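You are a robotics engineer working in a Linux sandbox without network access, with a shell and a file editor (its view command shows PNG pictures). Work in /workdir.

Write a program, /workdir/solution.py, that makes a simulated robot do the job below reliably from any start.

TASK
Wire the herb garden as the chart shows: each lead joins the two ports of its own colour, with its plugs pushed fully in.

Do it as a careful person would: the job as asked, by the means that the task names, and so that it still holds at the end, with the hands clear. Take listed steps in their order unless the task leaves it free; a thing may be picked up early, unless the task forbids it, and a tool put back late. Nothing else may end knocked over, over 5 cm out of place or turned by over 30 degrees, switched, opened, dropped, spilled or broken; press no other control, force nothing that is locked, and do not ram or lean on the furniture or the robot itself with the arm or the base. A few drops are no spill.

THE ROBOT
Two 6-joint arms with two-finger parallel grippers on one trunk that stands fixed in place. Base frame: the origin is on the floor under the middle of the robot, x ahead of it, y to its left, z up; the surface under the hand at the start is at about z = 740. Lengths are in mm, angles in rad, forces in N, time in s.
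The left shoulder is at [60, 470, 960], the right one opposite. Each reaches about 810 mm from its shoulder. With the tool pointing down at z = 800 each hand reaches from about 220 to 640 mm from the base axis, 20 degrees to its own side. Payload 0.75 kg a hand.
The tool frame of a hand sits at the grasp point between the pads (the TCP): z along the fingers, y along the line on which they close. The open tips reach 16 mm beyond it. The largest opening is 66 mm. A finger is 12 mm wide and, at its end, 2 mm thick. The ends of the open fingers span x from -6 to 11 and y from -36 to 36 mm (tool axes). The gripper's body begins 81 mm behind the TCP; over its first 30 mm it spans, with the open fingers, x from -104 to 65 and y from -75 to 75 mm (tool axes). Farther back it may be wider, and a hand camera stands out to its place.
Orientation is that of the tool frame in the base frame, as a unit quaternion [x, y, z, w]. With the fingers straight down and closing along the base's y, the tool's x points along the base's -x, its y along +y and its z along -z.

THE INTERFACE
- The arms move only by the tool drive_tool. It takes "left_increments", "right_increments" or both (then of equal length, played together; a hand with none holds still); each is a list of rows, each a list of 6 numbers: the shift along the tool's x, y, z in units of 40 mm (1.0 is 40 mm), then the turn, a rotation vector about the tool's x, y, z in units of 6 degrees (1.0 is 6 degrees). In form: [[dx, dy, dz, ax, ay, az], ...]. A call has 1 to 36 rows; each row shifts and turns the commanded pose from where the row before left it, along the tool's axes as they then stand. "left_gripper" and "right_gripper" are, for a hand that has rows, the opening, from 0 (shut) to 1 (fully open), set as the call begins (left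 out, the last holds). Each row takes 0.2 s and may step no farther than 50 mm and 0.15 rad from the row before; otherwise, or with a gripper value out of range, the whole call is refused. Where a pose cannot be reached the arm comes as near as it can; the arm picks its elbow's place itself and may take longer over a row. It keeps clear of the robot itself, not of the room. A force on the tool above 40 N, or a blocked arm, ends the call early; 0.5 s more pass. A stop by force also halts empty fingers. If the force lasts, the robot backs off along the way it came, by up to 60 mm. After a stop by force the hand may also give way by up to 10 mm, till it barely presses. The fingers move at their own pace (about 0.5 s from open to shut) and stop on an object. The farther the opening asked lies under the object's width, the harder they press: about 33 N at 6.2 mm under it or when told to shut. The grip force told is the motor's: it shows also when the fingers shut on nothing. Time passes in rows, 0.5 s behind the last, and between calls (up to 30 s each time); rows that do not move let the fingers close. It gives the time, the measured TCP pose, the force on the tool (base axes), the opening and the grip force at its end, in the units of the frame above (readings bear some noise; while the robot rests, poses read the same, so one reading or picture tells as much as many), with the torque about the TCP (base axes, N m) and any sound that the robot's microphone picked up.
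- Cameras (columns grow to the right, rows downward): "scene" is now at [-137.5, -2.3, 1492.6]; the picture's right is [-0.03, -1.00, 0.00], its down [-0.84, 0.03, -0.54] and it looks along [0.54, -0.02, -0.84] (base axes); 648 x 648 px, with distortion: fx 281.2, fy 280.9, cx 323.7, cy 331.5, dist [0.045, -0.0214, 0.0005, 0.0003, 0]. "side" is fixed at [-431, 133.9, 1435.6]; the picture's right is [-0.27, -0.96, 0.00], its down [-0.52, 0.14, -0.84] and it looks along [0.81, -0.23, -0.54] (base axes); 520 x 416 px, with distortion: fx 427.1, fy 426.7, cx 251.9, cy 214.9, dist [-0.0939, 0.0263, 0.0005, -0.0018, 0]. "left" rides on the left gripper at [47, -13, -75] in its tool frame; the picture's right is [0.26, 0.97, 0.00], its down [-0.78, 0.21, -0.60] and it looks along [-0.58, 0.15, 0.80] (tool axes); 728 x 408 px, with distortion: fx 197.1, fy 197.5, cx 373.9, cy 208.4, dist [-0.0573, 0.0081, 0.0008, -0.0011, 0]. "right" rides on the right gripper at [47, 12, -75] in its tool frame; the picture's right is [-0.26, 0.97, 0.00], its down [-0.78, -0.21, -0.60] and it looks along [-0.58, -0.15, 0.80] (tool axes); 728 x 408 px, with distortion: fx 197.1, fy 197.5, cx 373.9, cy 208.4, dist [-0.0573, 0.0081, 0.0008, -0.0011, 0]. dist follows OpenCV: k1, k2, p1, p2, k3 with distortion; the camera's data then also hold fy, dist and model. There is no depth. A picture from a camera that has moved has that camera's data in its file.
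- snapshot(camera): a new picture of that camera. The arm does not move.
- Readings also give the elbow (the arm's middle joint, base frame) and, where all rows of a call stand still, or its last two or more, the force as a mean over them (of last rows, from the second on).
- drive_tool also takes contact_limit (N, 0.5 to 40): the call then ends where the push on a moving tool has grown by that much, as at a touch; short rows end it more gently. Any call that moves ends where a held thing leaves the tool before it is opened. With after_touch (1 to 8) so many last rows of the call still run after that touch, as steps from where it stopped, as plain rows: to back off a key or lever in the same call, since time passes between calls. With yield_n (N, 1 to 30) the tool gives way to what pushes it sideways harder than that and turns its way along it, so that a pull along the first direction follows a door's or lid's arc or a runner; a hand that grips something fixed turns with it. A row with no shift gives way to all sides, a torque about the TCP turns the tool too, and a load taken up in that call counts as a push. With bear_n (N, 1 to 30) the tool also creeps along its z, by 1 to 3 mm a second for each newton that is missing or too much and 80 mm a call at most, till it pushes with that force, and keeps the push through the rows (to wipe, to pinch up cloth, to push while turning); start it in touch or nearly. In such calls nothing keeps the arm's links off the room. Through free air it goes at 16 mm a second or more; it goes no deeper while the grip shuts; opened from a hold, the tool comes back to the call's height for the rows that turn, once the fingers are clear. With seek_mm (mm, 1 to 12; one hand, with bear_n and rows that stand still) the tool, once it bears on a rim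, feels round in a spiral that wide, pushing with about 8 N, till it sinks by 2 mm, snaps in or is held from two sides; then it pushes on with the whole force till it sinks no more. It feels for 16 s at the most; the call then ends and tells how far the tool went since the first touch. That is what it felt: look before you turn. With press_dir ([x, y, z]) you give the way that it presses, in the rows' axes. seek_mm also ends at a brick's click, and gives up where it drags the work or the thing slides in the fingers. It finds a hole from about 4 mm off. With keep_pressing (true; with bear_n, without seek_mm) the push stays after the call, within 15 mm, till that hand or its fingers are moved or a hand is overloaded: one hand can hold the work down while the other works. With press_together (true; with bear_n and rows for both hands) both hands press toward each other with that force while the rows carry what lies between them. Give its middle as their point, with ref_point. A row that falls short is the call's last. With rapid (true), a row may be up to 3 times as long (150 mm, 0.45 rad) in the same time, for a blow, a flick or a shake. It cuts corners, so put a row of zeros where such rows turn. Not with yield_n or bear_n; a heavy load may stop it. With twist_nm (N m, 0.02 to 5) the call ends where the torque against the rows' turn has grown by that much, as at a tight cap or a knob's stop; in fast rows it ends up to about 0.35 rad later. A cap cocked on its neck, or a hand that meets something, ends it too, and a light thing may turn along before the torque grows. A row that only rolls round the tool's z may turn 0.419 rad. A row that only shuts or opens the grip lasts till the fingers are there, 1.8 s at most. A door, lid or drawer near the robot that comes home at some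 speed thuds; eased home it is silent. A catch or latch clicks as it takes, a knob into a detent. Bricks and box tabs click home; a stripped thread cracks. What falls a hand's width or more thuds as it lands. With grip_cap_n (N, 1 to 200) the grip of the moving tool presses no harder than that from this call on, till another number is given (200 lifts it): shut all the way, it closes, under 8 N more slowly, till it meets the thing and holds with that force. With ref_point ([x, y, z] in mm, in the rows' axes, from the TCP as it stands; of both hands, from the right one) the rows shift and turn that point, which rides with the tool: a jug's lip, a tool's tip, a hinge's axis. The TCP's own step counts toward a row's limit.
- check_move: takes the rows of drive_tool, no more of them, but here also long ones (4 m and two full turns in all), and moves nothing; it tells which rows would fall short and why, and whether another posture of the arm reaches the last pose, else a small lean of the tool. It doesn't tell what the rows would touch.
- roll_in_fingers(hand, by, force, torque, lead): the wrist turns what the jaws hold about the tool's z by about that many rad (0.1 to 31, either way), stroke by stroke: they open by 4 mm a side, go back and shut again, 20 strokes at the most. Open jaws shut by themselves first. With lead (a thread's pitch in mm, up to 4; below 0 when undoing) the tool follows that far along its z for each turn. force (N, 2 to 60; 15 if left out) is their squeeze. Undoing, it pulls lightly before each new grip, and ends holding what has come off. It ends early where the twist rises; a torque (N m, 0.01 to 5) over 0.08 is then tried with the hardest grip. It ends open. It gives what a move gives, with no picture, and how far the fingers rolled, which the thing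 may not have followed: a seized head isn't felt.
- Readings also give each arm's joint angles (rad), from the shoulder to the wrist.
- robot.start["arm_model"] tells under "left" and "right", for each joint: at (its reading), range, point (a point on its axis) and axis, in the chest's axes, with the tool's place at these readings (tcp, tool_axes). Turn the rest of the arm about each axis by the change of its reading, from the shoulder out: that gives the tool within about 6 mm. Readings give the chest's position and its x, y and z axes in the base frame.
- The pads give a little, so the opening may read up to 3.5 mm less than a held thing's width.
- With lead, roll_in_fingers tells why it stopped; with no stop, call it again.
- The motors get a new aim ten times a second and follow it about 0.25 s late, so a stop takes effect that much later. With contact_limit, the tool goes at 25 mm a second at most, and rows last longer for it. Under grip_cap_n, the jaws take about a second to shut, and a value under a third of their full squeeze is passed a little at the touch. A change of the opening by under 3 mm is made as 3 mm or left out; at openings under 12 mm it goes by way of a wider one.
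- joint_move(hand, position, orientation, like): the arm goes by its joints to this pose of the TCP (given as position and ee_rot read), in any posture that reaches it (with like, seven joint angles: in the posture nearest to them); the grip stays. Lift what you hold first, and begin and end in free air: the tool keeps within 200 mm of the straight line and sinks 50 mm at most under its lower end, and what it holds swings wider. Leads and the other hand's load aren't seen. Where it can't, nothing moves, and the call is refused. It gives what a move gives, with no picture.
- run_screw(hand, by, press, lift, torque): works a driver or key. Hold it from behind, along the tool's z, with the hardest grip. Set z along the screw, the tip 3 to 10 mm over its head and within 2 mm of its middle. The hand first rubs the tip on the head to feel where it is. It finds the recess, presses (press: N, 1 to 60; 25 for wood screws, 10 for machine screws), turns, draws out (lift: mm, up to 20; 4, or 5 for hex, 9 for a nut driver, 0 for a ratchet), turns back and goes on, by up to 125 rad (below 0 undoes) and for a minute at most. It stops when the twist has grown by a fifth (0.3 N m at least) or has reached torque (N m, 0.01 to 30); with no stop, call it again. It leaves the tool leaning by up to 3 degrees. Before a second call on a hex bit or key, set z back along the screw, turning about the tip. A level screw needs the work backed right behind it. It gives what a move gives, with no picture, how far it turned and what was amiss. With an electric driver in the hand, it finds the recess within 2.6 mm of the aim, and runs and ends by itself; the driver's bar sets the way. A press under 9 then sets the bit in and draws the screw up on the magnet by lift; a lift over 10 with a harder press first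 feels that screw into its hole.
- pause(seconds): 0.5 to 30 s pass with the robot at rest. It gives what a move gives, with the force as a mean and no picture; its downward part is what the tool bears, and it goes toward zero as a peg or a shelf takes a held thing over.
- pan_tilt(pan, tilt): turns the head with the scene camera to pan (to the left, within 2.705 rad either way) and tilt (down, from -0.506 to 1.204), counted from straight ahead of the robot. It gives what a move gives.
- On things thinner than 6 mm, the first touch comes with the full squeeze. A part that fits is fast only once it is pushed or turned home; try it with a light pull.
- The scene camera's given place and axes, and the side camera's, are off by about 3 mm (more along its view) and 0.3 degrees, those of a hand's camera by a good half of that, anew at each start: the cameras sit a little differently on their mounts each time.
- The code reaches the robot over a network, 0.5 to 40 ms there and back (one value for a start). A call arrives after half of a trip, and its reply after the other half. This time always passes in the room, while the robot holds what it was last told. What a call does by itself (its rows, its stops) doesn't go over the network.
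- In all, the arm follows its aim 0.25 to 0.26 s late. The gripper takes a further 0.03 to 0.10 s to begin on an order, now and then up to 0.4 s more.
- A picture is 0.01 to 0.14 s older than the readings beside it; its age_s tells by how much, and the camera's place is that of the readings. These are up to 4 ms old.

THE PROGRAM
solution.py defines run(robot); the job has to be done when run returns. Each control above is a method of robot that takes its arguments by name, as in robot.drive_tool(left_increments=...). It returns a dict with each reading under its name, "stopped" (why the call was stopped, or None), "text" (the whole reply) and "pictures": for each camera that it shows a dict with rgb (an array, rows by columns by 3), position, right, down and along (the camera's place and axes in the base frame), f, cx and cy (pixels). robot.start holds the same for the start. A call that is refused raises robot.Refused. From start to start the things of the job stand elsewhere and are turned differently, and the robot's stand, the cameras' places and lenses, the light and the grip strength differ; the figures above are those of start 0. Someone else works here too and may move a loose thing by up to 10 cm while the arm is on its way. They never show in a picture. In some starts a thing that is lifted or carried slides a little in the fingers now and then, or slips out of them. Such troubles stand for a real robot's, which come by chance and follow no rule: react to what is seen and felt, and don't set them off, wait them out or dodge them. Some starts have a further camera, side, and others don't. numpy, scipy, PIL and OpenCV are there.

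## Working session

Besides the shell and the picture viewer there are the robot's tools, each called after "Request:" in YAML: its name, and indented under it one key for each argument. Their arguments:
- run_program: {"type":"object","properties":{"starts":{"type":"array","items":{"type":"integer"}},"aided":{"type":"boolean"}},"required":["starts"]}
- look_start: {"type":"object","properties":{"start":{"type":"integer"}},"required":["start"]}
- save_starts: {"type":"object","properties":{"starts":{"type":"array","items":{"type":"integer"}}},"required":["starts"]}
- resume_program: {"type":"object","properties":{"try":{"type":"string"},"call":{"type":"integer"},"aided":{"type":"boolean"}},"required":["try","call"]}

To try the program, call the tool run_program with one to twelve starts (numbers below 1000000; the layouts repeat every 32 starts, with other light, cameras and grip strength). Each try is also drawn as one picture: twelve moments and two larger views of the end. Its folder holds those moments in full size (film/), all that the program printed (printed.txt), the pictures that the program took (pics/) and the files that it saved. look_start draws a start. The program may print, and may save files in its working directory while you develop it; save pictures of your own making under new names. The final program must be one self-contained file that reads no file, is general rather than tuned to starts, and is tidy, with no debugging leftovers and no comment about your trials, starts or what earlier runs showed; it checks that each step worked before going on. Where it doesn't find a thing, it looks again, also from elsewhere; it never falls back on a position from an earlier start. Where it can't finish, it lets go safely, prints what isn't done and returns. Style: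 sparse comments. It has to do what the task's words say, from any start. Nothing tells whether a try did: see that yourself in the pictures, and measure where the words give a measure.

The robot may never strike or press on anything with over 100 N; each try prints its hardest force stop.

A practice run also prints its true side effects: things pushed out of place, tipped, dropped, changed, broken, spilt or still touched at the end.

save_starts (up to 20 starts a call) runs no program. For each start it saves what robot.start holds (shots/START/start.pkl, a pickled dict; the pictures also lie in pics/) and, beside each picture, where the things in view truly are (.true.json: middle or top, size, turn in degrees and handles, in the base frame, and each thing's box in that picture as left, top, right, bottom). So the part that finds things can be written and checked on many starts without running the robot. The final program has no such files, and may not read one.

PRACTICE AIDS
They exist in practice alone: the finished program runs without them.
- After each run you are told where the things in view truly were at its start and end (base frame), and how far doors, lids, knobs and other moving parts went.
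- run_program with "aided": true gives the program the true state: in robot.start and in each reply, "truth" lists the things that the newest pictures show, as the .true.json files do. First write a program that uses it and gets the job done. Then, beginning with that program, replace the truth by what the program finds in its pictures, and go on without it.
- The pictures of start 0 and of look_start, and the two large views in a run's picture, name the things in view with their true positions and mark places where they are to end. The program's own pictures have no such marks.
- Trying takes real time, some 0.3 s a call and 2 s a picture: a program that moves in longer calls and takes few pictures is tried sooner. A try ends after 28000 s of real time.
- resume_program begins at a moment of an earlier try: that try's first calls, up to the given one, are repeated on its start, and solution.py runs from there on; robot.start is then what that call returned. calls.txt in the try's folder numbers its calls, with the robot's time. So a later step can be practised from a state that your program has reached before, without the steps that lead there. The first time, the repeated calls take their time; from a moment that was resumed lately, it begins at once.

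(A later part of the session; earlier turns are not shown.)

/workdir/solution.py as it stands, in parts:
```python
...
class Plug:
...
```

```bash
cd /workdir; head -130 runs/013_start0/notes.txt | sed 's/array//g' | cut -c1-210
```

```text
      resync [-0.2  0.7  0. ] [0.4 1.3 3.9]
      resync [-1.4 -0.7 -0.7] [-3.8 -0.2 -0.4]
      pic 6 scene
ports 32.80 0.61
ports [('red', ([ 448., -106.,  782.])), ('orange', ([ 448., -188.,  782.])), ('yellow', ([448.,  66., 782.])), ('green', ([ 448., -336.,  782.])), ('blue', ([ 448., -426.,  782.])), ('red', ([448., 198., 782.]
      pic 7 scene
   red [(0.84, ([370., 219.]), 90), (0.76, ([ 379., -355.]), 270)]
   orange [(1.13, ([246., 239.]), 90), (0.91, ([ 238., -369.]), 265), (0.14, ([381., -93.]), 111)]
   yellow [(1.02, ([414., -51.]), 50), (0.8, ([ 326., -428.]), 276)]
   green [(0.85, ([334.,  85.]), 100), (0.84, ([ 304., -285.]), 275)]
   blue [(0.58, ([280.,  96.]), 76), (0.55, ([ 369., -445.]), 290)]
PLUG Plug(colour='yellow', centre=([414., -51., 747.]), yaw=np.float64(0.8653981633974484)) right [30. -8. 12.] [448.  66. 782.] 7.32
      pic 10 right
      ring [457.1  61.7 776.2] 72
      pic 12 right
      ring [456.6  61.9 776.6] 72
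   mouth [456.6  61.9 776.6] [ 8.6 -4.1 -5.4]
      pic 16 right
      lying 1.30 [418. -61. 747.] 55.42 (([426.7, -55.7, 738.4]), ([0.6, 0.8, 0. ]), np.float64(0.90625))
      pic 18 right
      lying 1.30 [425.7 -52.2 738.4] 55.42 (([423.5, -55.4, 740.7]), ([ 0.6,  0.8, -0. ]), np.float64(0.90625))
      pic 20 right
      lying 1.30 [428.  -49.4 740.7] 50.83 (([424.4, -54.7, 739.9]), ([0.6, 0.8, 0. ]), np.float64(0.90625))
      fingers blocked 0.06 at 0 12.50 12.50 covered 0.00
   CUT right stopped in row 3 (right hand): the force on the tool passed its limit at 40 N (the readings are from after the stop); the commanded pose is now the measured one []
      touch [-2.4  1.2 -5.3] [ 6.9  8.5 -5.7]
      touch [-4.   2.2 -3.3] [ 2.3  2.3 -4.5]
      shut 12.50 [ 6.5  0.  18.3]
      pic 34 right
      held (([ 6.9, -2.9, 15.8]), np.float64(32.8), np.float64(0.55)) 12.50 [([332.0, -39.0, 818.0], -34.0, 90)]
      pic 38 right
      held (([ 6.1, -3.2, 17.5]), np.float64(30.0), np.float64(0.45)) 12.50 [([413.0, 65.0, 783.0], 84.0, 91)]
      ring [457.1  61.5 776.4] 34
      aim [-8.  -0.5  2.8]
      entered [-0.  -0.4  0.5] [9.3 0.2 0.1] [-12.8 -22.    3.5]
      press 14 0 [421.6  62.2 793. ] [3.5 9.4 1. ] None stopped in row 5 (right hand): the force on the tool passed its limit at 40 N (the readings are from after the stop); the commanded pose is now the measur
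      after [421.6  62.1 793. ] [ 4.9 11.4  1.1]
      pic 43 right
      held (([ 7.2, -2.5, 15.6]), np.float64(26.9), np.float64(0.5)) 12.50 [([433.0, 66.0, 781.0], 81.0, 92)]
      depth 9.71 False
      press 18 3 [423.3  62.7 793.1] [ 7.6 16.9  3.5] None stopped in row 4 (right hand): the force on the tool passed its limit at 40 N (the readings are from after the stop); the commanded pose is now the mea
      after [423.3  62.7 793. ] [ 7.  16.3  4.6]
      pic 46 right
      held (([ 6.8, -2.9, 16.1]), np.float64(22.7), np.float64(0.5)) 12.50 [([433.0, 66.0, 781.0], 84.0, 91)]
      depth 10.84 False
      press 20 0 [423.6  62.9 793.2] [ 7.4 18.4  4.4] None stopped in row 4 (right hand): the force on the tool passed its limit at 40 N (the readings are from after the stop); the commanded pose is now the mea
      after [423.6  62.8 793.2] [ 8.4 18.   3.7]
      pic 49 right
      held (([ 6.9, -2.9, 15.8]), np.float64(22.5), np.float64(0.52)) 12.50 [([434.0, 66.0, 781.0], 84.0, 91)]
      depth 10.69 False
      press 22 4 [426.4  62.3 792.7] [10.  17.9  4.7] None stopped in row 4 (right hand): the force on the tool passed its limit at 40 N (the readings are from after the stop); the commanded pose is now the mea
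      after [426.3  62.1 792.7] [-5.  -8.4  0.4]
      pic 52 right
      held (([ 7.4, -2.6, 15.2]), np.float64(17.8), np.float64(0.53)) 12.50 [([435.0, 66.0, 781.0], 85.0, 92)]
      depth 11.55 False
      press 26 0 [426.9  62.4 793. ] [12.  21.   3.8] None stopped in row 3 (right hand): the force on the tool passed its limit at 40 N (the readings are from after the stop); the commanded pose is now the mea
      after [426.9  62.4 792.9] [11.5 20.1  3.3]
      pic 55 right
      held (([ 7.3, -2.7, 15.2]), np.float64(16.7), np.float64(0.5)) 12.50 [([436.0, 66.0, 781.0], 85.0, 91)]
      depth 12.01 False
      press 26 5 [432.   61.9 792.6] [13.  21.3  4.9] None stopped in row 4 (right hand): the force on the tool passed its limit at 40 N (the readings are from after the stop); the commanded pose is now the mea
      after [432.   61.9 792.6] [13.6 21.7  3.6]
      pic 58 right
      held (([ 7.2, -3.2, 16. ]), np.float64(11.7), np.float64(0.53)) 12.50 [([439.0, 65.0, 781.0], 86.0, 92)]
      depth 15.97 False
   RESULT yellow False
      resync [ 0.  -0.1  0.1] [-1.8 -2.3  9.3]
      pic 62 right
      final [([439.0, 65.0, 782.0], 91.0, 90)]
      resync [ 0.  -0.6  0.3] [ 0.9 -1.7  3.7]
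      pic 67 scene
   red [(0.84, ([370., 219.]), 90), (0.77, ([ 379., -355.]), 270)]
   orange [(1.13, ([246., 241.]), 90), (0.91, ([ 238., -369.]), 265), (0.48, ([250., 214.]), 276)]
   yellow [(1.04, ([ 317., -255.]), 285), (0.77, ([441.,  67.]), 160), (0.27, ([334.,  31.]), 55)]
   green [(0.93, ([ 307., -286.]), 270), (0.87, ([336.,  88.]), 95)]
   blue [(0.56, ([280.,  96.]), 76), (0.54, ([ 369., -445.]), 290)]
MOVE Plug(colour='yellow', centre=([441.,  67., 747.]), yaw=np.float64(2.7997932657906435)) right [-15. -34.]
      pic 70 right
      lying 1.28 [420. 105. 747.] 4.58 (([424.4,  69.9, 775.5]), ([ 0.4, -0.7,  0.6]), np.float64(0.640625))
   FAIL yellow unseen
      resync [-0.2  0.2 -1. ] [ 3.6 -1.5  4.6]
      pic 75 scene
   red [(0.85, ([370., 219.]), 90), (0.76, ([ 379., -355.]), 270)]
   orange [(1.13, ([246., 241.]), 90), (0.93, ([ 238., -369.]), 265), (0.15, ([369.,  65.]), 70)]
   yellow [(1.03, ([ 317., -255.]), 285), (0.78, ([442.,  67.]), 156), (0.28, ([334.,  31.]), 55)]
   green [(0.93, ([ 307., -286.]), 270), (0.87, ([336.,  87.]), 95)]
   blue [(0.58, ([280.,  96.]), 76), (0.53, ([ 369., -445.]), 290)]
MOVE Plug(colour='yellow', centre=([442.,  67., 747.]), yaw=np.float64(2.7197932657906434)) right [-15. -34.]
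      pic 78 right
      lying 1.28 [425.  103.5 747. ] 0.00 (([425.2,  71.4, 773.9]), ([ 0.4, -0.7,  0.6]), np.float64(0.609375))
   FAIL yellow unseen
      resync [ 0.  -0.5  0.1] [ 0.  -0.1  3.6]
      pic 83 scene
   red [(0.84, ([370., 219.]), 90), (0.77, ([ 379., -355.]), 270)]
   orange [(1.13, ([246., 241.]), 90), (0.92, ([ 238., -369.]), 265), (0.49, ([250., 214.]), 276)]
   yellow [(1.03, ([ 317., -255.]), 285), (0.76, ([442.,  67.]), 156), (0.26, ([324.,  21.]), 225)]
   green [(0.93, ([ 307., -286.]), 270), (0.87, ([337.,  86.]), 95)]
   blue [(0.58, ([281.,  96.]), 90), (0.53, ([ 369., -445.]), 290)]
PLUG Plug(colour='red', centre=([ 379., -355.,  747.]), yaw=np.float64(4.71238898038469)) right [30.  8.  0.] [ 448. -106.  782.] 3.07
      pic 86 right
      ring [ 457.7 -112.2  777.6] 72
      pic 88 right
      ring [ 457.1 -111.6  777.7] 72
   mouth [ 457.1 -111.6  777.7] [ 9.1 -5.6 -4.3]
      pic 92 right
      lying 1.30 [ 386.  -354.5  747. ] 265.42 (([ 385.7, -361.5,  741.4]), ([-0.1, -1. ,  0.1]), np.float64(0.859375))
      pic 94 right
      lying 1.30 [ 385.2 -361.   741.4] 265.42 (([ 385.2, -360.4,  742.4]), ([-0.1, -1. ,  0. ]), np.float64(0.875))
      pic 96 right
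      lying 1.25 [ 385.2 -366.4  742.4] 265.42 (([ 385.3, -360.2,  742.4]), ([-0.1, -1. ,  0. ]), np.float64(0.859375))
      fingers blocked 0.00 at 0 12.50 12.50 covered 0.00
      touch [-4.1 -2.9 -3. ] [2.5 5.2 3.3]
      touch [-3.1 -3.5 -3.2] [5.1 4.5 3.8]
      shut 12.80 [ 5.6 -2.9 18.2]
      pic 110 right
      held (([ 4.7, -3.4, 17.3]), np.float64(29.9), np.float64(0.44)) 12.50 [([321.0, -367.0, 810.0], -5.0, 90)]
      pic 115 right
      held (([ 5.1, -2.8, 17.2]), np.float64(30.3), np.float64(0.41)) 12.50 [([408.0, -111.0, 774.0], 86.0, 89)]
      ring [ 456.4 -111.7  777.9] 40
      aim [-13.   -3.4 -10. ]
      pic 117 right
      held (([ 5.1, -3.2, 17.1]), np.float64(29.7), np.float64(0.39)) 12.50 [([409.0, -110.0, 775.0], 89.0, 90)]
      ring [ 456.6 -111.8  777.8] 42
      aim [-12.4  -2.5  -7.7]
      pic 119 right
      held (([ 5.3, -3.2, 17.1]), np.float64(29.7), np.float64(0.45)) 12.50 [([409.0, -111.0, 775.0], 87.0, 90)]
      ring [ 456.4 -111.8  777.8] 40
      aim [-11.5  -3.1  -8. ]
      entered [-0.  -1.  -2.9] [  0.1  -0.5 -10.9] [-17.1 -14.1   5.5]
      pic 124 right
```

```bash
cd /workdir; cat > src/n.sh <<'E'
#!/bin/bash
# usage: n.sh RUN [grep pattern]
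sed -e 's/array//g; s/np.float64//g; s/stopped in row \([0-9]*\) ([a-z]* hand): the force on the tool passed its limit at \([0-9]*\) N.*/FSTOP\1/; s/Plug(colour=//; s/\(\.[0-9][0-9]\)[0-9]*/\1/g; s/[()]//g; s/  */ /g; s/\[ /[/g' /workdir/runs/$1_*/notes.txt | grep -E "${2:-.}" | cut -c1-${W:-170}
E
chmod +x src/n.sh; src/n.sh 013 'PLUG|RESULT|FAIL|aim|entered|press|depth|CUT|touch|final|after' | sed -n '24,150p' | grep -v "FAIL yellow unseen"; ls -la --time-style=full-iso runs/013_start0 | head -12
```

```text
 depth 15.97 False
 RESULT yellow False
 final [[439.0, 65.0, 782.0], 91.0, 90]
PLUG 'red', centre=[379., -355., 747.], yaw=4.71 right [30. 8. 0.] [448. -106. 782.] 3.07
 touch [-4.1 -2.9 -3. ] [2.5 5.2 3.3]
 touch [-3.1 -3.5 -3.2] [5.1 4.5 3.8]
 aim [-13. -3.4 -10. ]
 aim [-12.4 -2.5 -7.7]
 aim [-11.5 -3.1 -8. ]
 entered [-0. -1. -2.9] [0.1 -0.5 -10.9] [-17.1 -14.1 5.5]
 aim [-13.4 -2.4 -7.1]
 aim [-12.2 -2.5 -6.3]
 aim [-13.7 -2.3 -5.9]
 entered [-0. -1.7 -2.4] [-0.3 -1.4 -11.6] [-17.8 -14.3 5.8]
 aim [-10.8 -0.6 -5.6]
 aim [-12.9 -1. -6. ]
 aim [-12.6 -2.7 -6.5]
 entered [-0. -1.3 -3.7] [-0.2 -1.3 -8.5] [-17.6 -13.1 7. ]
 aim [-12.6 0.1 -4.1]
 aim [-10.8 0.1 -3.2]
 entered [-0. -3. -7.9] [0.5 0.2 -6.9] [-17.5 -15.4 4.7]
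 aim [-15.6 -3.1 -12. ]
 aim [-12.6 -2.4 -9.2]
 aim [-12.9 -4. -9.6]
 entered [-0. -1.9 -3.4] [0.6 1.3 -9.9] [-16.3 -12.7 5.5]
 aim [-13.7 -3.4 -7.7]
 aim [-14.1 -4.2 -7.8]
 aim [-14.4 -2.8 -7.1]
 entered [-0. -0.7 -4.3] [0.4 -2.8 -9.5] [-15.4 -13.8 5.3]
 FAIL red no entry
PLUG 'red', centre=[294., -337., 747.], yaw=4.81 right [30. 0. 0.] [448. -106. 782.] 0.00
 touch [-3. -2.7 -2.5] [1.5 3.9 3.3]
 touch [-3.1 -2. -2.6] [1.3 5. 5.1]
 aim [-12.3 -2.1 -9.9]
 aim [-11.9 -4.4 -10.6]
 aim [-12.1 -3. -9.5]
 entered [-0. -4. -6.5] [0.4 -2.8 -12.2] [-18.2 -15.8 5.4]
 aim [-12.9 -2.5 -7.3]
 aim [-12.6 -0.7 -5.4]
 aim [-10.5 -1.7 -4.7]
 entered [-0. -1.9 -1.9] [-0.1 -1.3 -13.1] [-13.4 -7. 6.3]
 aim [-12. -3.3 -9.3]
 aim [-13.5 -2.3 -8.8]
 aim [-13.1 -1.3 -7.7]
 entered [-0. -2.9 -7.2] [0. -1.7 -10.3] [-17.3 -15.2 4.9]
 aim [-10.6 -0.7 -4.1]
 aim [-11.9 -0.6 -3.8]
 entered [-0. -4.2 -10.5] [-0.2 -1. -9.5] [-19.9 -17.2 4.1]
 aim [-13.4 -3.3 -12. ]
 aim [-12. -1.5 -9.9]
 aim [-13. -1.1 -10.3]
 entered [-0. -1.6 -4.9] [0.3 0.5 -12.8] [-15.8 -11.3 4.8]
 aim [-13. -3.3 -11.8]
 aim [-12.7 -2.3 -10.9]
 aim [-12.6 -1. -10.2]
 entered [-0. -2.4 -9.4] [3.9 -0.1 -0.7] [-6.5 -2.8 -7.8]
 FAIL red no entry
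PLUG 'red', centre=[299., -374., 747.], yaw=5.15 right [30. 0. 0.] [448. -106. 782.] 0.00
 CUT right FSTOP2
 touch [-1.7 -1.7 -3. ] [1.5 3. -6.3]
 touch [-1.3 -0.5 -3. ] [-1.2 1.3 -3.9]
 aim [-10.9 -1.2 -3.8]
 entered [-0. -2.6 -3.5] [0. 0.2 -5.7] [-20.1 -15.9 5.9]
 aim [-10.3 -2. -0.6]
 entered [-0. -1.9 -2. ] [2.2 1.1 -2.4] [-18.4 -15.8 8.6]
 aim [-11.4 -3.6 -0.9]
 entered [-0. -3. -3.8] [6.9 0.2 -0.4] [-9.6 -10.6 1.7]
 press 14 0 [431.3 -108.5 794. ] [-19.6 -12.9 5.3] None None
 after [431.8 -108.5 793.9] [-19.3 -12. 5.6]
 depth 15.68 False
 press 18 3 [439. -108.3 792.9] [2.4 4.8 3.9] snap FSTOP6
 after [439. -108.3 792.9] [2.3 4.8 2.6]
 depth 24.33 True
 press 20 0 [439.4 -108.1 792.8] [5.2 8.1 3.3] None FSTOP5
 after [439.4 -108.2 792.8] [5.7 8.2 2.5]
 depth 23.70 True
 press 22 4 [440.7 -108.3 792.5] [6.3 8. 4.6] None FSTOP5
 after [440.6 -108.3 792.5] [5.7 7.4 4.5]
 depth 22.47 True
 press 26 0 [441.1 -108. 792.6] [5.8 9.1 5.3] None FSTOP5
 after [441. -108. 792.6] [6. 8.4 5.5]
 depth 22.77 True
 press 26 5 [442.9 -108.4 791.8] [8.7 10.6 4.9] None FSTOP5
 after [442.9 -108.5 791.8] [8.7 10.4 4.2]
 depth 23.28 True
 RESULT red True
 final [[451.0, -108.0, 782.0], -91.0, 91]
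 touch [-0.3 -0.8 -5. ] [0. 0.2 1. ]
 touch [-0.7 -3.3 -4.6] [-0.7 -1. 0.1]
PLUG 'red', centre=[305., 200., 747.], yaw=2.61 left [30. -8. 0.] [448. 198. 782.] 3.07
 touch [-3.3 0.1 -3.8] [8.8 -8.7 6.5]
 touch [-3. 1.4 -3.8] [9.8 -11.7 6.2]
 aim [-14.9 1.8 -7. ]
 aim [-13.2 2.1 -6. ]
 aim [-12. 1.9 -4.9]
 entered [-0. 2. -2.5] [-0.2 0.3 -10.8] [-20.4 12.1 8.2]
 aim [-12.4 2.6 -4.1]
 aim [-12.3 1.9 -3.2]
 entered [-0. 2.6 -8.3] [-0.8 2. -5.2] [-23.2 11.3 6.9]
 aim [-12.7 2.4 -4.8]
 aim [-11.8 0.3 -3.7]
 entered [-0. 3.7 -5.3] [0.1 2.8 -8.5] [-19.4 12.6 6.4]
 aim [-14. 3.1 -8.4]
 aim [-14.5 2.1 -8.4]
 aim [-14.2 4. -8.6]
 entered [-0. -0.4 -0.8] [-0.4 1. -15.3] [-21.1 12.9 7.8]
 aim [-13.7 4.5 -10. ]
 aim [-12.2 2.1 -8. ]
 aim [-11. 2.1 -7.5]
 entered [-0. 1.6 -7.4] [4.5 1.5 -0. ] [-5. 1.5 -10. ]
 aim [-12.9 2.2 -5. ]
 aim [-12.7 1.5 -4.3]
 aim [-12.1 1.1 -4. ]
 entered [-0. 3.3 -10.3] [0.1 -1.5 -4.3] [-16.3 9.9 -1.2]
 FAIL red no entry
PLUG 'blue', centre=[369., -445., 747.], yaw=5.05 right [30. 0. -12.] [448. -426. 782.] 3.67
 FAIL blue turned
PLUG 'blue', centre=[369., -446., 747.], yaw=1.71 right [30. -8. -12.] [448. -426. 782.] 6.74
 FAIL blue turned
PLUG 'blue', centre=[368., -445., 747.], yaw=-1.36 right [30. 0. -12.] [448. -426. 782.] 3.67
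 CUT right FSTOP3
 touch [-3.1 -2.1 -5.8] [2. 4. -2.4]
 touch [-3.1 -1.3 -6. ] [-2.3 1.6 -2.7]
 aim [-11.7 0.4 0.8]
 entered [-0. -1.7 0.1] [0. -3.7 -7.9] [-28.7 -3.1 8.8]
total 182076
drwxr-xr-x  4 agent agent      4096 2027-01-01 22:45:11.460535987 +0000 .
drwxr-xr-x 13 agent agent      4096 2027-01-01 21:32:04.052350933 +0000 ..
-rw-r--r--  1 agent agent     47481 1970-01-01 00:00:00.000000000 +0000 calls.txt
drwxr-xr-x  2 agent agent      4096 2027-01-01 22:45:11.316535981 +0000 film
-rw-r--r--  1 agent agent   1003423 1970-01-01 00:00:00.000000000 +0000 film.png
-rw-r--r--  1 agent agent 185136637 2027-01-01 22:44:13.344731380 +0000 log.pkl
-rw-r--r--  1 agent agent    136235 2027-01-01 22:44:13.344731380 +0000 notes.txt
drwxr-xr-x  2 agent agent     36864 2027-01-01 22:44:00.904635783 +0000 pics
-rw-r--r--  1 agent agent       431 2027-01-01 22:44:13.344731380 +0000 printed.txt
-rw-r--r--  1 agent agent     47686 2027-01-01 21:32:04.058637006 +0000 solution.py
```

```bash
cd /workdir; ls; ls src; wc -l src/*.py; cat src/head.py src/arm.py
```

```text
__pycache__
dev
pics
runs
shots
solution.py
src
start0
arm.py
build.py
dbg.py
env.py
head.py
job.py
logs.py
mk
n.sh
plan.py
t1.py
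t2.py
t3.py
vis.py
x1.py
  155 src/arm.py
    7 src/build.py
   20 src/dbg.py
    9 src/env.py
   48 src/head.py
  353 src/job.py
   10 src/logs.py
  180 src/plan.py
   10 src/t1.py
    7 src/t2.py
   17 src/t3.py
  297 src/vis.py
   28 src/x1.py
 1141 total
"""Wires the herb garden: each lead goes between the two ports of its own colour.

Lengths are in mm. The devices stand in a row along y with their ports facing the robot.
"""
import copy
import itertools
from dataclasses import dataclass

import cv2
import numpy as np
from scipy import ndimage
from scipy.optimize import least_squares, linear_sum_assignment
from scipy.spatial.transform import Rotation

TABLE_Z = 740.0
PORT_Z = TABLE_Z + 42
RING_R = 10.4
BODY_R, BODY_HALF, PIN_LENGTH = 7.0, 14.0, 30.0
TIP = BODY_HALF + PIN_LENGTH
X, Y, Z = np.eye(3)
norm = np.linalg.norm


def unit(v):
    return v / norm(v, axis=-1, keepdims=True)


def turn(vector):
    return cv2.Rodrigues(np.asarray(vector, float))[0]


def turn_vector(R):
    return Rotation.from_matrix(R).as_rotvec()


def heading(yaw):
    return np.stack([np.cos(yaw), np.sin(yaw), 0 * yaw], -1)


def orient(yaw, tilt, roll=0.0):
    """Tool axes for a level plug pointing along yaw: the fingers lean by tilt toward
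    its pin and are rolled round it."""
    return turn(Z * yaw) @ turn(X * roll) @ turn(Y * (np.pi - tilt))


def grid(xs, ys, zs):
    return np.stack(np.broadcast_arrays(xs, ys, zs), -1).astype(float)


# ---------------------------------------------------------------- arms

JOINT_LOW = np.array([-2.9, -1.7, 0.45, -2.9, 0.05, -2.9])
JOINT_HIGH = np.array([2.9, 1.19, 3.0, 2.9, 2.1, 2.9])
FRICTION = np.array([4, 18, 6, 4, 3, 3]) * 1e-3
DROOP = np.array([0, -8, 0, 0, -4, 0]) * 1e-3
FULL_OPENING = 66.0


class Arm:
    """One arm, with its kinematics and the pose that it was last told."""

    def __init__(self, robot, name):
        self.robot, self.name = robot, name
        model = robot.start['arm_model'][name]
        points = np.array(model['point'])
        upper, fore, hand = points[3] - points[1], points[5] - points[3], model['tcp'] - points[5]
        self.shoulder = robot.start['chest position'] + points[1]
        self.links = norm(upper), norm(fore), norm(hand)
        self.crank = model['at'][3] - np.arccos(unit(upper) @ unit(fore))
        self.sounds = []
        self.read(robot.start)
        self.aim = self.p, self.R

    def fk(self, q):
        waist = turn(Z * q[0])
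        fore = waist @ turn(Y * (q[1] + q[2]))
        R = fore @ turn(Z * q[3]) @ turn(Y * q[4]) @ turn(Z * q[5])
        upper = waist @ turn(Y * (q[1] + self.crank))
        return self.shoulder + np.c_[upper[:, 2], fore[:, 2], R[:, 2]] @ self.links, R

    def ik(self, p, R):
        upper, fore, hand = self.links
        w = p - hand * R[:, 2] - self.shoulder
        bend = np.arccos(np.clip((w @ w - upper ** 2 - fore ** 2) / (2 * upper * fore), -1, 1))
        lean = (np.arctan2(np.hypot(w[0], w[1]), w[2])
                - np.arctan2(fore * np.sin(bend), upper + fore * np.cos(bend)))
        waist = np.arctan2(w[1], w[0])
        M = (turn(Z * waist) @ turn(Y * (lean + bend))).T @ R
        return np.array([waist, lean - self.crank, bend + self.crank, np.arctan2(M[1, 2], M[0, 2]),
                         np.arccos(np.clip(M[2, 2], -1, 1)), np.arctan2(M[2, 1], -M[2, 0])])

    def read(self, reply):
        self.p = np.array(reply[self.name + '_position'], float)
        self.R = Rotation.from_quat(reply[self.name + '_ee_rot']).as_matrix()
        self.q = self.ik(self.p, self.R)
        self.joints = list(reply[self.name + '_joint angles'])
        self.force = np.array(reply[self.name + '_force'], float)
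        self.opening = reply[self.name + '_opening']
        self.sounds.append(str(reply.get('heard') or ''))
        self.reply = reply  #D

    def send(self, poses, still=0, opening=None, **options):
        """Commands these poses in turn. False if the move was cut short."""
        rows = []
        for p, R in poses:
            p0, R0 = self.aim
            spin = turn_vector(R0.T @ R)
            n = int(max(norm(p - p0) / 45, norm(spin) / 0.14)) + 1
            for k in range(n):
                shift = (R0 @ turn(spin * k / n)).T @ (p - p0) / n
                rows.append([*(shift / 40), *(np.degrees(spin / n) / 6)])
            self.aim = p, R
        rows += [[0.0] * 6] * still
        if opening is not None:
            options[self.name + '_gripper'] = opening / FULL_OPENING
        for i in range(0, len(rows), 36):
            reply = self.robot.drive_tool(**{self.name + '_increments': rows[i:i + 36]}, **options)
            self.read(reply)
            if reply['stopped'] or 'out of reach' in reply['text']:
                note('   CUT', self.name, reply['stopped'], [l for l in reply['text'].split('\n') if 'reach' in l])  #D
                self.aim = self.p, self.R
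                return False
        return True

    def follow(self, path, **options):
        """Follows joint positions, leading each joint by what its friction holds back."""
        lead, before, poses = self.ik(*self.aim) - self.q, self.q, []
        for q in path:
            lead = np.where(abs(q - before) > 4e-4, DROOP + np.sign(q - before) * FRICTION, lead)
            poses.append(self.fk(q + lead))
            before = q
        return self.send(poses, **options)

    def line(self, p, R, step=20.0, **options):
        spin = turn_vector(R @ self.R.T)
        n = int(max(norm(p - self.p) / step, norm(spin) / 0.1)) + 1
        return self.follow([self.ik(self.p + t * (p - self.p), turn(spin * t) @ self.R)
                            for t in np.arange(1, n + 1) / n], **options)

    def travel(self, p, R, **options):
        """A long move: the wrist joints turn evenly while the hand keeps to the straight line."""
        goal = self.ik(p, R)
        n = int(max(norm(p - self.p) / 35, abs(goal - self.q).max() / 0.08)) + 1
        path = []
        for t in np.arange(1, n + 1) / n:
            q, place = self.q + t * (goal - self.q), self.p + t * (p - self.p)
            for _ in range(4):
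                here = self.fk(q)[0]
                J = np.array([self.fk(q + 1e-3 * e)[0] - here for e in np.eye(6)[:3]]).T * 1e3
                q[:3] += np.linalg.solve(J.T @ J + 900 * np.eye(3), J.T @ (place - here))
                q[:3] = np.clip(q[:3], np.minimum(JOINT_LOW, goal)[:3], np.maximum(JOINT_HIGH, goal)[:3])
            path.append(q)
        return self.follow(path, **options)

    def strain(self, p, R):
        """Zero for an easy posture, more near the limits, infinite out of reach."""
        q = self.ik(p, R)
        wrist = p - self.links[2] * R[:, 2] - self.shoulder
        if (q < JOINT_LOW).any() or (q > JOINT_HIGH).any() or np.hypot(*wrist[:2]) < 100:
            return np.inf
        return 30 * max(q[1] - 1.05, 0) + 40 * max(0.35 - q[4], 0)

    def relax(self, ease=0.0, **options):
        """Takes the load off whatever the hand presses on; ease takes weight off the shoulder too."""
        return self.send([self.fk(self.q + DROOP - ease * np.eye(6)[1])], **options)

    def grip(self, opening):
        self.send([], still=2, opening=opening)

    def touch_down(self, p, R, up, least):
        """Goes to p and on against up, till the fingertips rest on something."""
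        self.line(p, R, 3)
        lag = min((self.p - p) @ up, 2.0)
        for drop in np.arange(2.5, least + 2.5, 2.5):
            if (self.p - p) @ up + drop - 2.5 - lag > 3 or not self.line(p - up * drop, R, 2.5):
                break
        self.relax(0.01)

    def press(self, force, sway=0.0, pivot=None):
        """Pushes along x with this force, giving way sideways and swaying round the pivot."""
        rows, options = np.zeros((12, 6)), dict(yield_n=2)
        if sway:
            angle = np.linspace(0, 4 * np.pi, 17)
            lean = sway * grid(0, np.sin(angle), np.cos(angle)) @ self.R
            steps = np.diff(np.vstack([np.zeros(3), lean, np.zeros((3, 3))]), axis=0)
            rows = np.c_[0 * steps, steps / 6]
            options = dict(ref_point=(self.R.T @ (pivot - self.p)).tolist())
        reply = self.robot.drive_tool(**{self.name + '_increments': rows.tolist()}, bear_n=force,
                                      press_dir=(self.R.T @ X).tolist(), **options)
        self.read(reply)
        note('      press', force, sway, self.p, self.force, reply.get('heard'), reply['stopped'])  #D
        self.aim = self.p, self.R

    def resync(self):
        """Makes the pose that was reached the commanded one."""
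        quaternion = Rotation.from_matrix(self.R).as_quat().tolist()
        self.aim = self.p, self.R
        try:
            self.read(self.robot.joint_move(hand=self.name, position=self.p.tolist(), orientation=quaternion,
                                            like=self.joints))
            note('      resync', self.p - self.aim[0], self.force)  #D
        except self.robot.Refused as refusal:
            print('joint move refused:', refusal)
```

```bash
cd /workdir; cat src/job.py
```

```text
# ---------------------------------------------------------------- the job

MAX_ROUNDS = 45


def same(plug, other, within):
    return other is not None and other.colour == plug.colour and norm(other.centre - plug.centre) < within


class Job:
    def __init__(self, robot):
        self.robot = robot
        self.arms = [Arm(robot, 'left'), Arm(robot, 'right')]
        self.wood = {}
        self.grip_offset = {arm.name: np.zeros(3) for arm in self.arms}
        self.ports, self.planner, self.scene = [], None, None
        self.failures = []
        self.fresh = self.corrected = None

    # ---- looking

    def look(self, camera):
        view = View(self.robot.snapshot(camera=camera)['pictures'][camera], self.wood.get(camera, WOOD))
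        note('      pic', self.robot.n, camera)  #D
        if camera not in self.wood and self.planner:
            self.wood[camera] = view.balance(self.planner.face)
        return view

    def survey_ports(self):
        best = 0, []
        for pan, tilt in ((-0.05, 0.95), (0.1, 0.85), (-0.2, 1.05), (0.0, 0.75)):
            self.robot.pan_tilt(pan=pan, tilt=tilt)
            view = self.look('scene')
            view.balance(500)
            best = max(best, find_ports(view), key=lambda found: found[0])
            if best[0] > 0.5:
                break
        if best[0] > 0.15:
            self.ports = [Port(*found) for found in best[1]]
            self.planner = Planner(self.arms, self.ports)
        note('ports', [(p.colour, p.place) for p in self.ports])  #D

    def free_ports(self, colour):
        return [p for p in self.ports if p.colour == colour and not p.filled]

    def survey_plugs(self):
        view = self.scene = self.look('scene')
        face, plugs = self.planner.face, []
        for colour in TINT:
            count = len(self.free_ports(colour))
            if not count:
                continue
            found = find_lying(view, view.mask(colour), np.arange(face - 285, face - 7, 2.0),
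                               np.arange(-740, 600, 2.0), TABLE_Z + BODY_R)
            note('  ', colour, [(round(float(s), 2), c[:2], round(np.degrees(y) % 360)) for s, c, y in found[:3]])  #D
            found = [(score - 0.15 * self.failed_at(colour, c, 'unseen'), c, yaw) for score, c, yaw in found]
            found.sort(key=lambda f: -f[0])
            plugs += [Plug(colour, c, yaw) for score, c, yaw in found[:count] if score > 0.2]
        for plug in plugs:
            if same(plug, self.corrected, 20):
                plug.yaw = self.corrected.yaw
        return plugs

    def failed_at(self, colour, place, *kinds):
        return sum(c == colour and norm(p - place) < 25 and (kind in kinds or not kinds)
                   for c, p, kind in self.failures)

    def fail(self, plug, kind):
        note('   FAIL', plug.colour, kind)  #D
        self.failures.append((plug.colour, plug.centre, kind))

    def sight_plug(self, arm, colour, centre, reach):
        """A lying plug as the hand's camera sees it: view, centre and yaw; or None."""
        view = self.look(arm.name)
        mask, g = view.mask(colour), np.arange(-reach, reach + 0.1, 1.5)
        found = find_lying(view, mask, centre[0] + g, centre[1] + g, centre[2])
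        for score, c, yaw in sorted(found, key=lambda f: norm(f[1] - centre) / 150 - f[0])[:2]:
            fit = fit_lying(view, mask, c, yaw) if score > 0.45 else None
            note('      lying', score, c, np.degrees(yaw), fit)  #D
            if fit and fit[2] > 0.35 and abs(fit[0][2] - centre[2]) < 25:
                return view, fit[0], np.arctan2(fit[1][1], fit[1][0])
        return None

    def sight_port(self, arm, port, tilt, roll):
        """Looks at a port between the open fingers, in the posture that will plug it."""
        mouth, tip = port.place, nominal_tip(tilt)
        for back, reach in ((30, 32), (15, 12), (15, 12)):
            p, R = held_pose(tip, tilt, mouth - X * back, roll)
            if back > 20:
                self.approach(arm, p + Z * 12, R, opening=54)
            else:
                arm.line(p + Z * 6, R, 8)
            view = self.look(arm.name)
            ring = search_ring(view, mouth, port.colour, reach)
            ring = None if ring is None else fit_ring(view, ring, port.colour)
            if ring is None:
                return None
            shift, mouth = norm(ring - mouth), ring
            if shift < 8:
                break
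        note('   mouth', mouth, mouth - port.place)  #D
        return mouth

    # ---- moving

    def withdraw(self, arm):
        p, R = self.planner.gate(arm.p, arm.R)
        if norm(p - arm.p) > 3:
            arm.line(p, R)

    def approach(self, arm, p, R, **options):
        self.withdraw(arm)
        arm.travel(*self.planner.gate(p, R), **options)
        arm.line(p, R, 15)

    def park(self, arm):
        if self.planner:
            self.withdraw(arm)
            arm.line(arm.p + Z * max(TRAVEL_Z + 40 - arm.p[2], 0), arm.R)
        arm.travel(np.array([290, arm.shoulder[1] * 1.03, TABLE_Z + 290]), orient(0, -0.2))
        arm.resync()

    # ---- handling

    def fit_fingers(self, view, colour, grasp, centre, yaw):
        """Shifts and narrows the grasp so that the fingers come down beside the plug and on nothing else."""
        foreign = np.max([view.mask(c) for c in TINT if c != colour], 0)
        a, b = heading(yaw), np.cross(Z, heading(yaw))
        along, side = np.arange(-24, 46.0), np.arange(-26, 26.1, 0.5)
        points = centre + along[:, None, None] * a + side[:, None] * b
        busy = np.maximum(view.at(points - 4 * Z, foreign),
                          view.at(points - 4 * Z, view.mask(colour)) * (abs(side) > 13))
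        busy[:, abs(side) < 7] = view.at(points + 5 * Z, foreign)[:, abs(side) < 7]
        options = []
        for at, left, right in itertools.product((0, 3, -3, 6), (12.5, 11, 9.5), (12.5, 11, 9.5)):
            left, right = min(left, grasp.opening / 2), min(right, grasp.opening / 2)
            zone = busy[abs(along - grasp.along - at + 1) < 9][:, (side < left + 3.5) & (side > -right - 3.5)]
            options.append((zone.sum() * 0.5 + 1.2 * abs(at) + 2 * (25 - left - right), zone.sum() * 0.5, at, left, right))
        _, blocked, at, left, right = min(options)
        covered = busy[along > 4][:, abs(side) < 4].sum() * 0.5
        note('      fingers blocked', blocked, 'at', at, left, right, 'covered', covered)  #D
        return (Grasp(grasp.arm, grasp.tilt, grasp.roll, grasp.along + at, (right - left) / 2, left + right),
                blocked, covered > 8)

    def pick(self, plug, grasp):
        """Takes a plug off the table. Gives its centre in tool axes, or None."""
        arm, centre, yaw = grasp.arm, plug.centre, plug.yaw
        offset = self.grip_offset[arm.name]
        p, R = grasp.pose(centre, yaw)
        self.approach(arm, p + 70 * grasp.up(yaw) - 20 * heading(yaw), R, opening=grasp.opening + 4)
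        for reach, height in ((50, 36), (25, 16), (18, None)):
            seen = self.sight_plug(arm, plug.colour, centre, reach)
            if seen is None:
                return self.fail(plug, 'unseen')
            view, moved, (centre, yaw) = seen[0], norm((seen[1] - centre)[:2]), seen[1:]
            if heading(yaw) @ heading(plug.yaw) < 0.9:
                self.corrected = Plug(plug.colour, plug.centre, yaw)
                return self.fail(plug, 'turned')
            if moved > reach - 10:
                return self.fail(plug, 'moved')
            p, R = grasp.pose(centre, yaw)
            if height:
                arm.line(p + height * grasp.up(yaw) - R @ offset, R, 10)
        grasp, blocked, covered = self.fit_fingers(view, plug.colour, grasp, centre, yaw)
        p, R = grasp.pose(centre, yaw)
        p, up = p - R @ offset, grasp.up(yaw)
        arm.line(p + 11 * up, R, 3, opening=grasp.opening)
        arm.touch_down(p + 4 * up, R, up, 14)
        note('      touch', R.T @ (arm.p - p), arm.force)  #D
        if grasp.opening > 20:
            arm.grip(17)
            arm.touch_down(arm.p - 2 * Z, R, Z, 6)
        note('      touch', R.T @ (arm.p - p), arm.force)  #D
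        held = arm.R.T @ (centre - arm.p) * [1, 0, 1] + offset * Y
        self.corrected = None
        arm.grip(0)
        note('      shut', arm.opening, held)  #D
        if not 10.5 < arm.opening < 15:
            arm.grip(grasp.opening)
            arm.line(arm.p + 40 * up, R, 10)
            return self.fail(plug, 'missed')
        if covered:
            arm.line(arm.p + 6 * up, R, 6)
            arm.line(arm.p - 45 * heading(yaw) + 4 * up, R, 10)
        arm.line(arm.p + 40 * up, R, 10)
        self.withdraw(arm)
        if arm.opening < 10:
            return self.fail(plug, 'slipped')
        return held

    def lay(self, plug, grasp, ports):
        """Puts the held plug down where there is room for the next grasp."""
        arm = grasp.arm
        avoid = [p for c, p, _ in self.failures if c == plug.colour]
        spot = self.planner.free_spot(self.scene, plug, grasp, ports, avoid)
        if spot is None:
            spot = Plug(plug.colour, np.array([min(arm.p[0], self.planner.face - CLEAR_OF_FACE), arm.p[1],
                                               TABLE_Z + BODY_R]), plug.yaw)
        p, R = Grasp(arm, grasp.tilt, 0.0, grasp.along).pose(spot.centre, spot.yaw)
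        self.approach(arm, p + Z * 30, R)
        arm.touch_down(p + Z * 14, R, Z, 32)
        note('      laid', arm.p - p, arm.opening)  #D
        arm.grip(22)
        arm.line(arm.p + Z * 40, R, 10)
        self.fresh = spot

    def sight_held(self, arm, colour, centre, pitch):
        view = self.look(arm.name)
        fit = fit_held(view.in_frame(arm.p, arm.R), view.mask(colour), centre, pitch)
        note('      held', fit and (fit[0], round(np.degrees(np.arctan2(fit[1][2], -fit[1][0])), 1), round(fit[2], 2)), arm.opening, self.truth(colour, arm))  #D
        if fit is None or fit[2] < 0.25:
            return view, centre, pitch
        return view, fit[0], np.arctan2(fit[1][2], -fit[1][0])

    def truth(self, colour, arm):  #D
        return [(t['centre'], t['yaw'], t['tilt']) for t in self.robot.truth if t['name'] == colour + ' plug' and norm(arm.p - t['centre']) < 70]  #D

    def enter(self, arm, port, mouth, roll, centre, pitch):
        """Brings the held plug's pin into the port. Gives the plug's place in the hand and the mouth, or None."""
        view, centre, pitch = self.sight_held(arm, port.colour, centre, pitch)
        self.grip_offset[arm.name] = centre * Y
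        p, R = held_pose(centre + TIP * held_axis(pitch), pitch, mouth, roll)
        self.approach(arm, p - X * 28, R)
        for miss in ((0, 0), (0, 0), (0, 2.5), (0, -2.5), (2.5, 0), (-2.5, 0)):
            for _ in range(3):
                arm.line(p - X * 10, R, 4)
                if arm.opening < 10:
                    return None
                view, centre, pitch = self.sight_held(arm, port.colour, centre, pitch)
                ring = search_ring(view, mouth, port.colour, 6)
                ring = fit_ring(view, mouth if ring is None else ring, port.colour, mouth[0])
                if ring is not None and norm(ring - mouth) < 6:
                    mouth = ring
                tip = centre + TIP * held_axis(pitch)
                error = arm.p + arm.R @ tip - mouth
                note('      aim', error)  #D
                if abs(turn_vector(R @ orient(0, pitch, roll).T)).max() > 0.04:
                    R = orient(0, pitch, roll)
                p = mouth - R @ tip
                if norm(error[1:]) < 4:
                    break
            target = p + [0, *miss]
            arm.line(target - X * 4, R, 2)
            error = (arm.p + arm.R @ tip - mouth - [0, *miss]) * [0, 1, 1]
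            arm.line(target + X * 11 - 0.5 * error, R, 1.5)
            reached = arm.p + arm.R @ tip - mouth
            note('      entered', error, reached, arm.force)  #D
            if reached[0] > 5.5:
                return centre, pitch, mouth
            arm.line(target - X * 16, R, 5)
        return None

    def push_home(self, arm, port, centre, pitch, mouth):
        """Pushes till the plug snaps in with its body against the face."""
        arm.sounds.clear()
        for force, sway in ((14, 0), (18, 3), (20, 0), (22, 4), (26, 0), (26, 5)):
            arm.press(force, sway, mouth)
            arm.send([], still=1)  #D
            note('      after', arm.p, arm.force)  #D
            view, centre, pitch = self.sight_held(arm, port.colour, centre, pitch)
            depth = (arm.p + arm.R @ (centre + TIP * held_axis(pitch)) - mouth)[0]
            snapped = any('snap' in sound for sound in arm.sounds)
            note('      depth', depth, snapped)  #D
            if snapped and depth > PIN_LENGTH - 2.5:
                return True
        return snapped

    def plug_in(self, plug, grasp, port, roll):
        arm = grasp.arm
        mouth = self.sight_port(arm, port, grasp.tilt, roll)
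        if mouth is None:
            return self.fail(plug, 'no port')
        held = self.pick(plug, grasp)
        if held is None:
            return
        inside = self.enter(arm, port, mouth, roll, held, grasp.tilt)
        if inside is None:
            self.fail(plug, 'no entry')
            if arm.opening > 10:
                self.lay(plug, grasp, [port])
            return
        port.filled = self.push_home(arm, port, *inside)
        note('   RESULT', port.colour, port.filled)  #D
        arm.resync()
        arm.grip(24)
        arm.line(arm.p + turn(X * roll) @ [-8, 0, 38], arm.R, 8)
        self.look(arm.name)  #D
        note('      final', self.truth(port.colour, arm))  #D

    # ---- deciding

    def wanted_ports(self, plug, plugs):
        """The free ports of the plug's colour, the one on its own side of the lead first."""
        ports = sorted(self.free_ports(plug.colour), key=lambda p: p.place[1])
        mates = [p for p in plugs if p.colour == plug.colour and p is not plug]
        return ports[::-1] if mates and mates[0].centre[1] < plug.centre[1] else ports

    def step(self, plugs):
        """Deals with one plug: those near the devices first, before others are plugged in over them."""
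        face = self.planner.face

        def urgency(plug):
            setbacks = self.failed_at(plug.colour, plug.centre, 'unseen', 'missed', 'no port', 'no entry')
            return face - plug.centre[0] - 200 * same(plug, self.fresh, 40) + 60 * setbacks

        def in_front(port, plug):
            return any(p is not plug and face - p.centre[0] < 95 and abs(p.centre[1] - port.place[1]) < 75
                       for p in plugs)

        plugs = sorted(plugs, key=urgency)
        for patient, plug in itertools.product((True, False), plugs):
            ports = self.wanted_ports(plug, plugs)
            way = self.planner.direct(plug, ports[:1])
            if way and in_front(way[2], plug):
                if patient:
                    continue
                way = None if face - plug.centre[0] < 95 else way
            self.fresh = None
            if way:
                note('PLUG', plug, way[1].arm.name, np.degrees([way[1].tilt, way[1].roll, way[3]]), way[2].place, way[0])  #D
                self.plug_in(plug, *way[1:])
                return way[1].arm
            grasp = self.planner.any_grasp(plug)
            if grasp:
                note('MOVE', plug, grasp.arm.name, np.degrees([grasp.tilt, grasp.roll]))  #D
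                if self.pick(plug, grasp) is not None:
                    self.lay(plug, grasp, ports[:1])
                return grasp.arm
        return None

    def run(self):
        for arm in self.arms:
            self.park(arm)
        self.survey_ports()
        if not self.ports:
            print('Not done: the ports were not found.')
            return
        for _ in range(MAX_ROUNDS):
            if all(port.filled for port in self.ports):
                break
            arm = self.step(self.survey_plugs())
            if arm is None:
                break
            self.park(arm)
        for port in self.ports:
            if not port.filled:
                print('Not done: the %s port at y = %.0f has no plug pushed home.' % (port.colour, port.place[1]))


def run(robot):
    robot = Rec(robot)  #D
    Job(robot).run()
```

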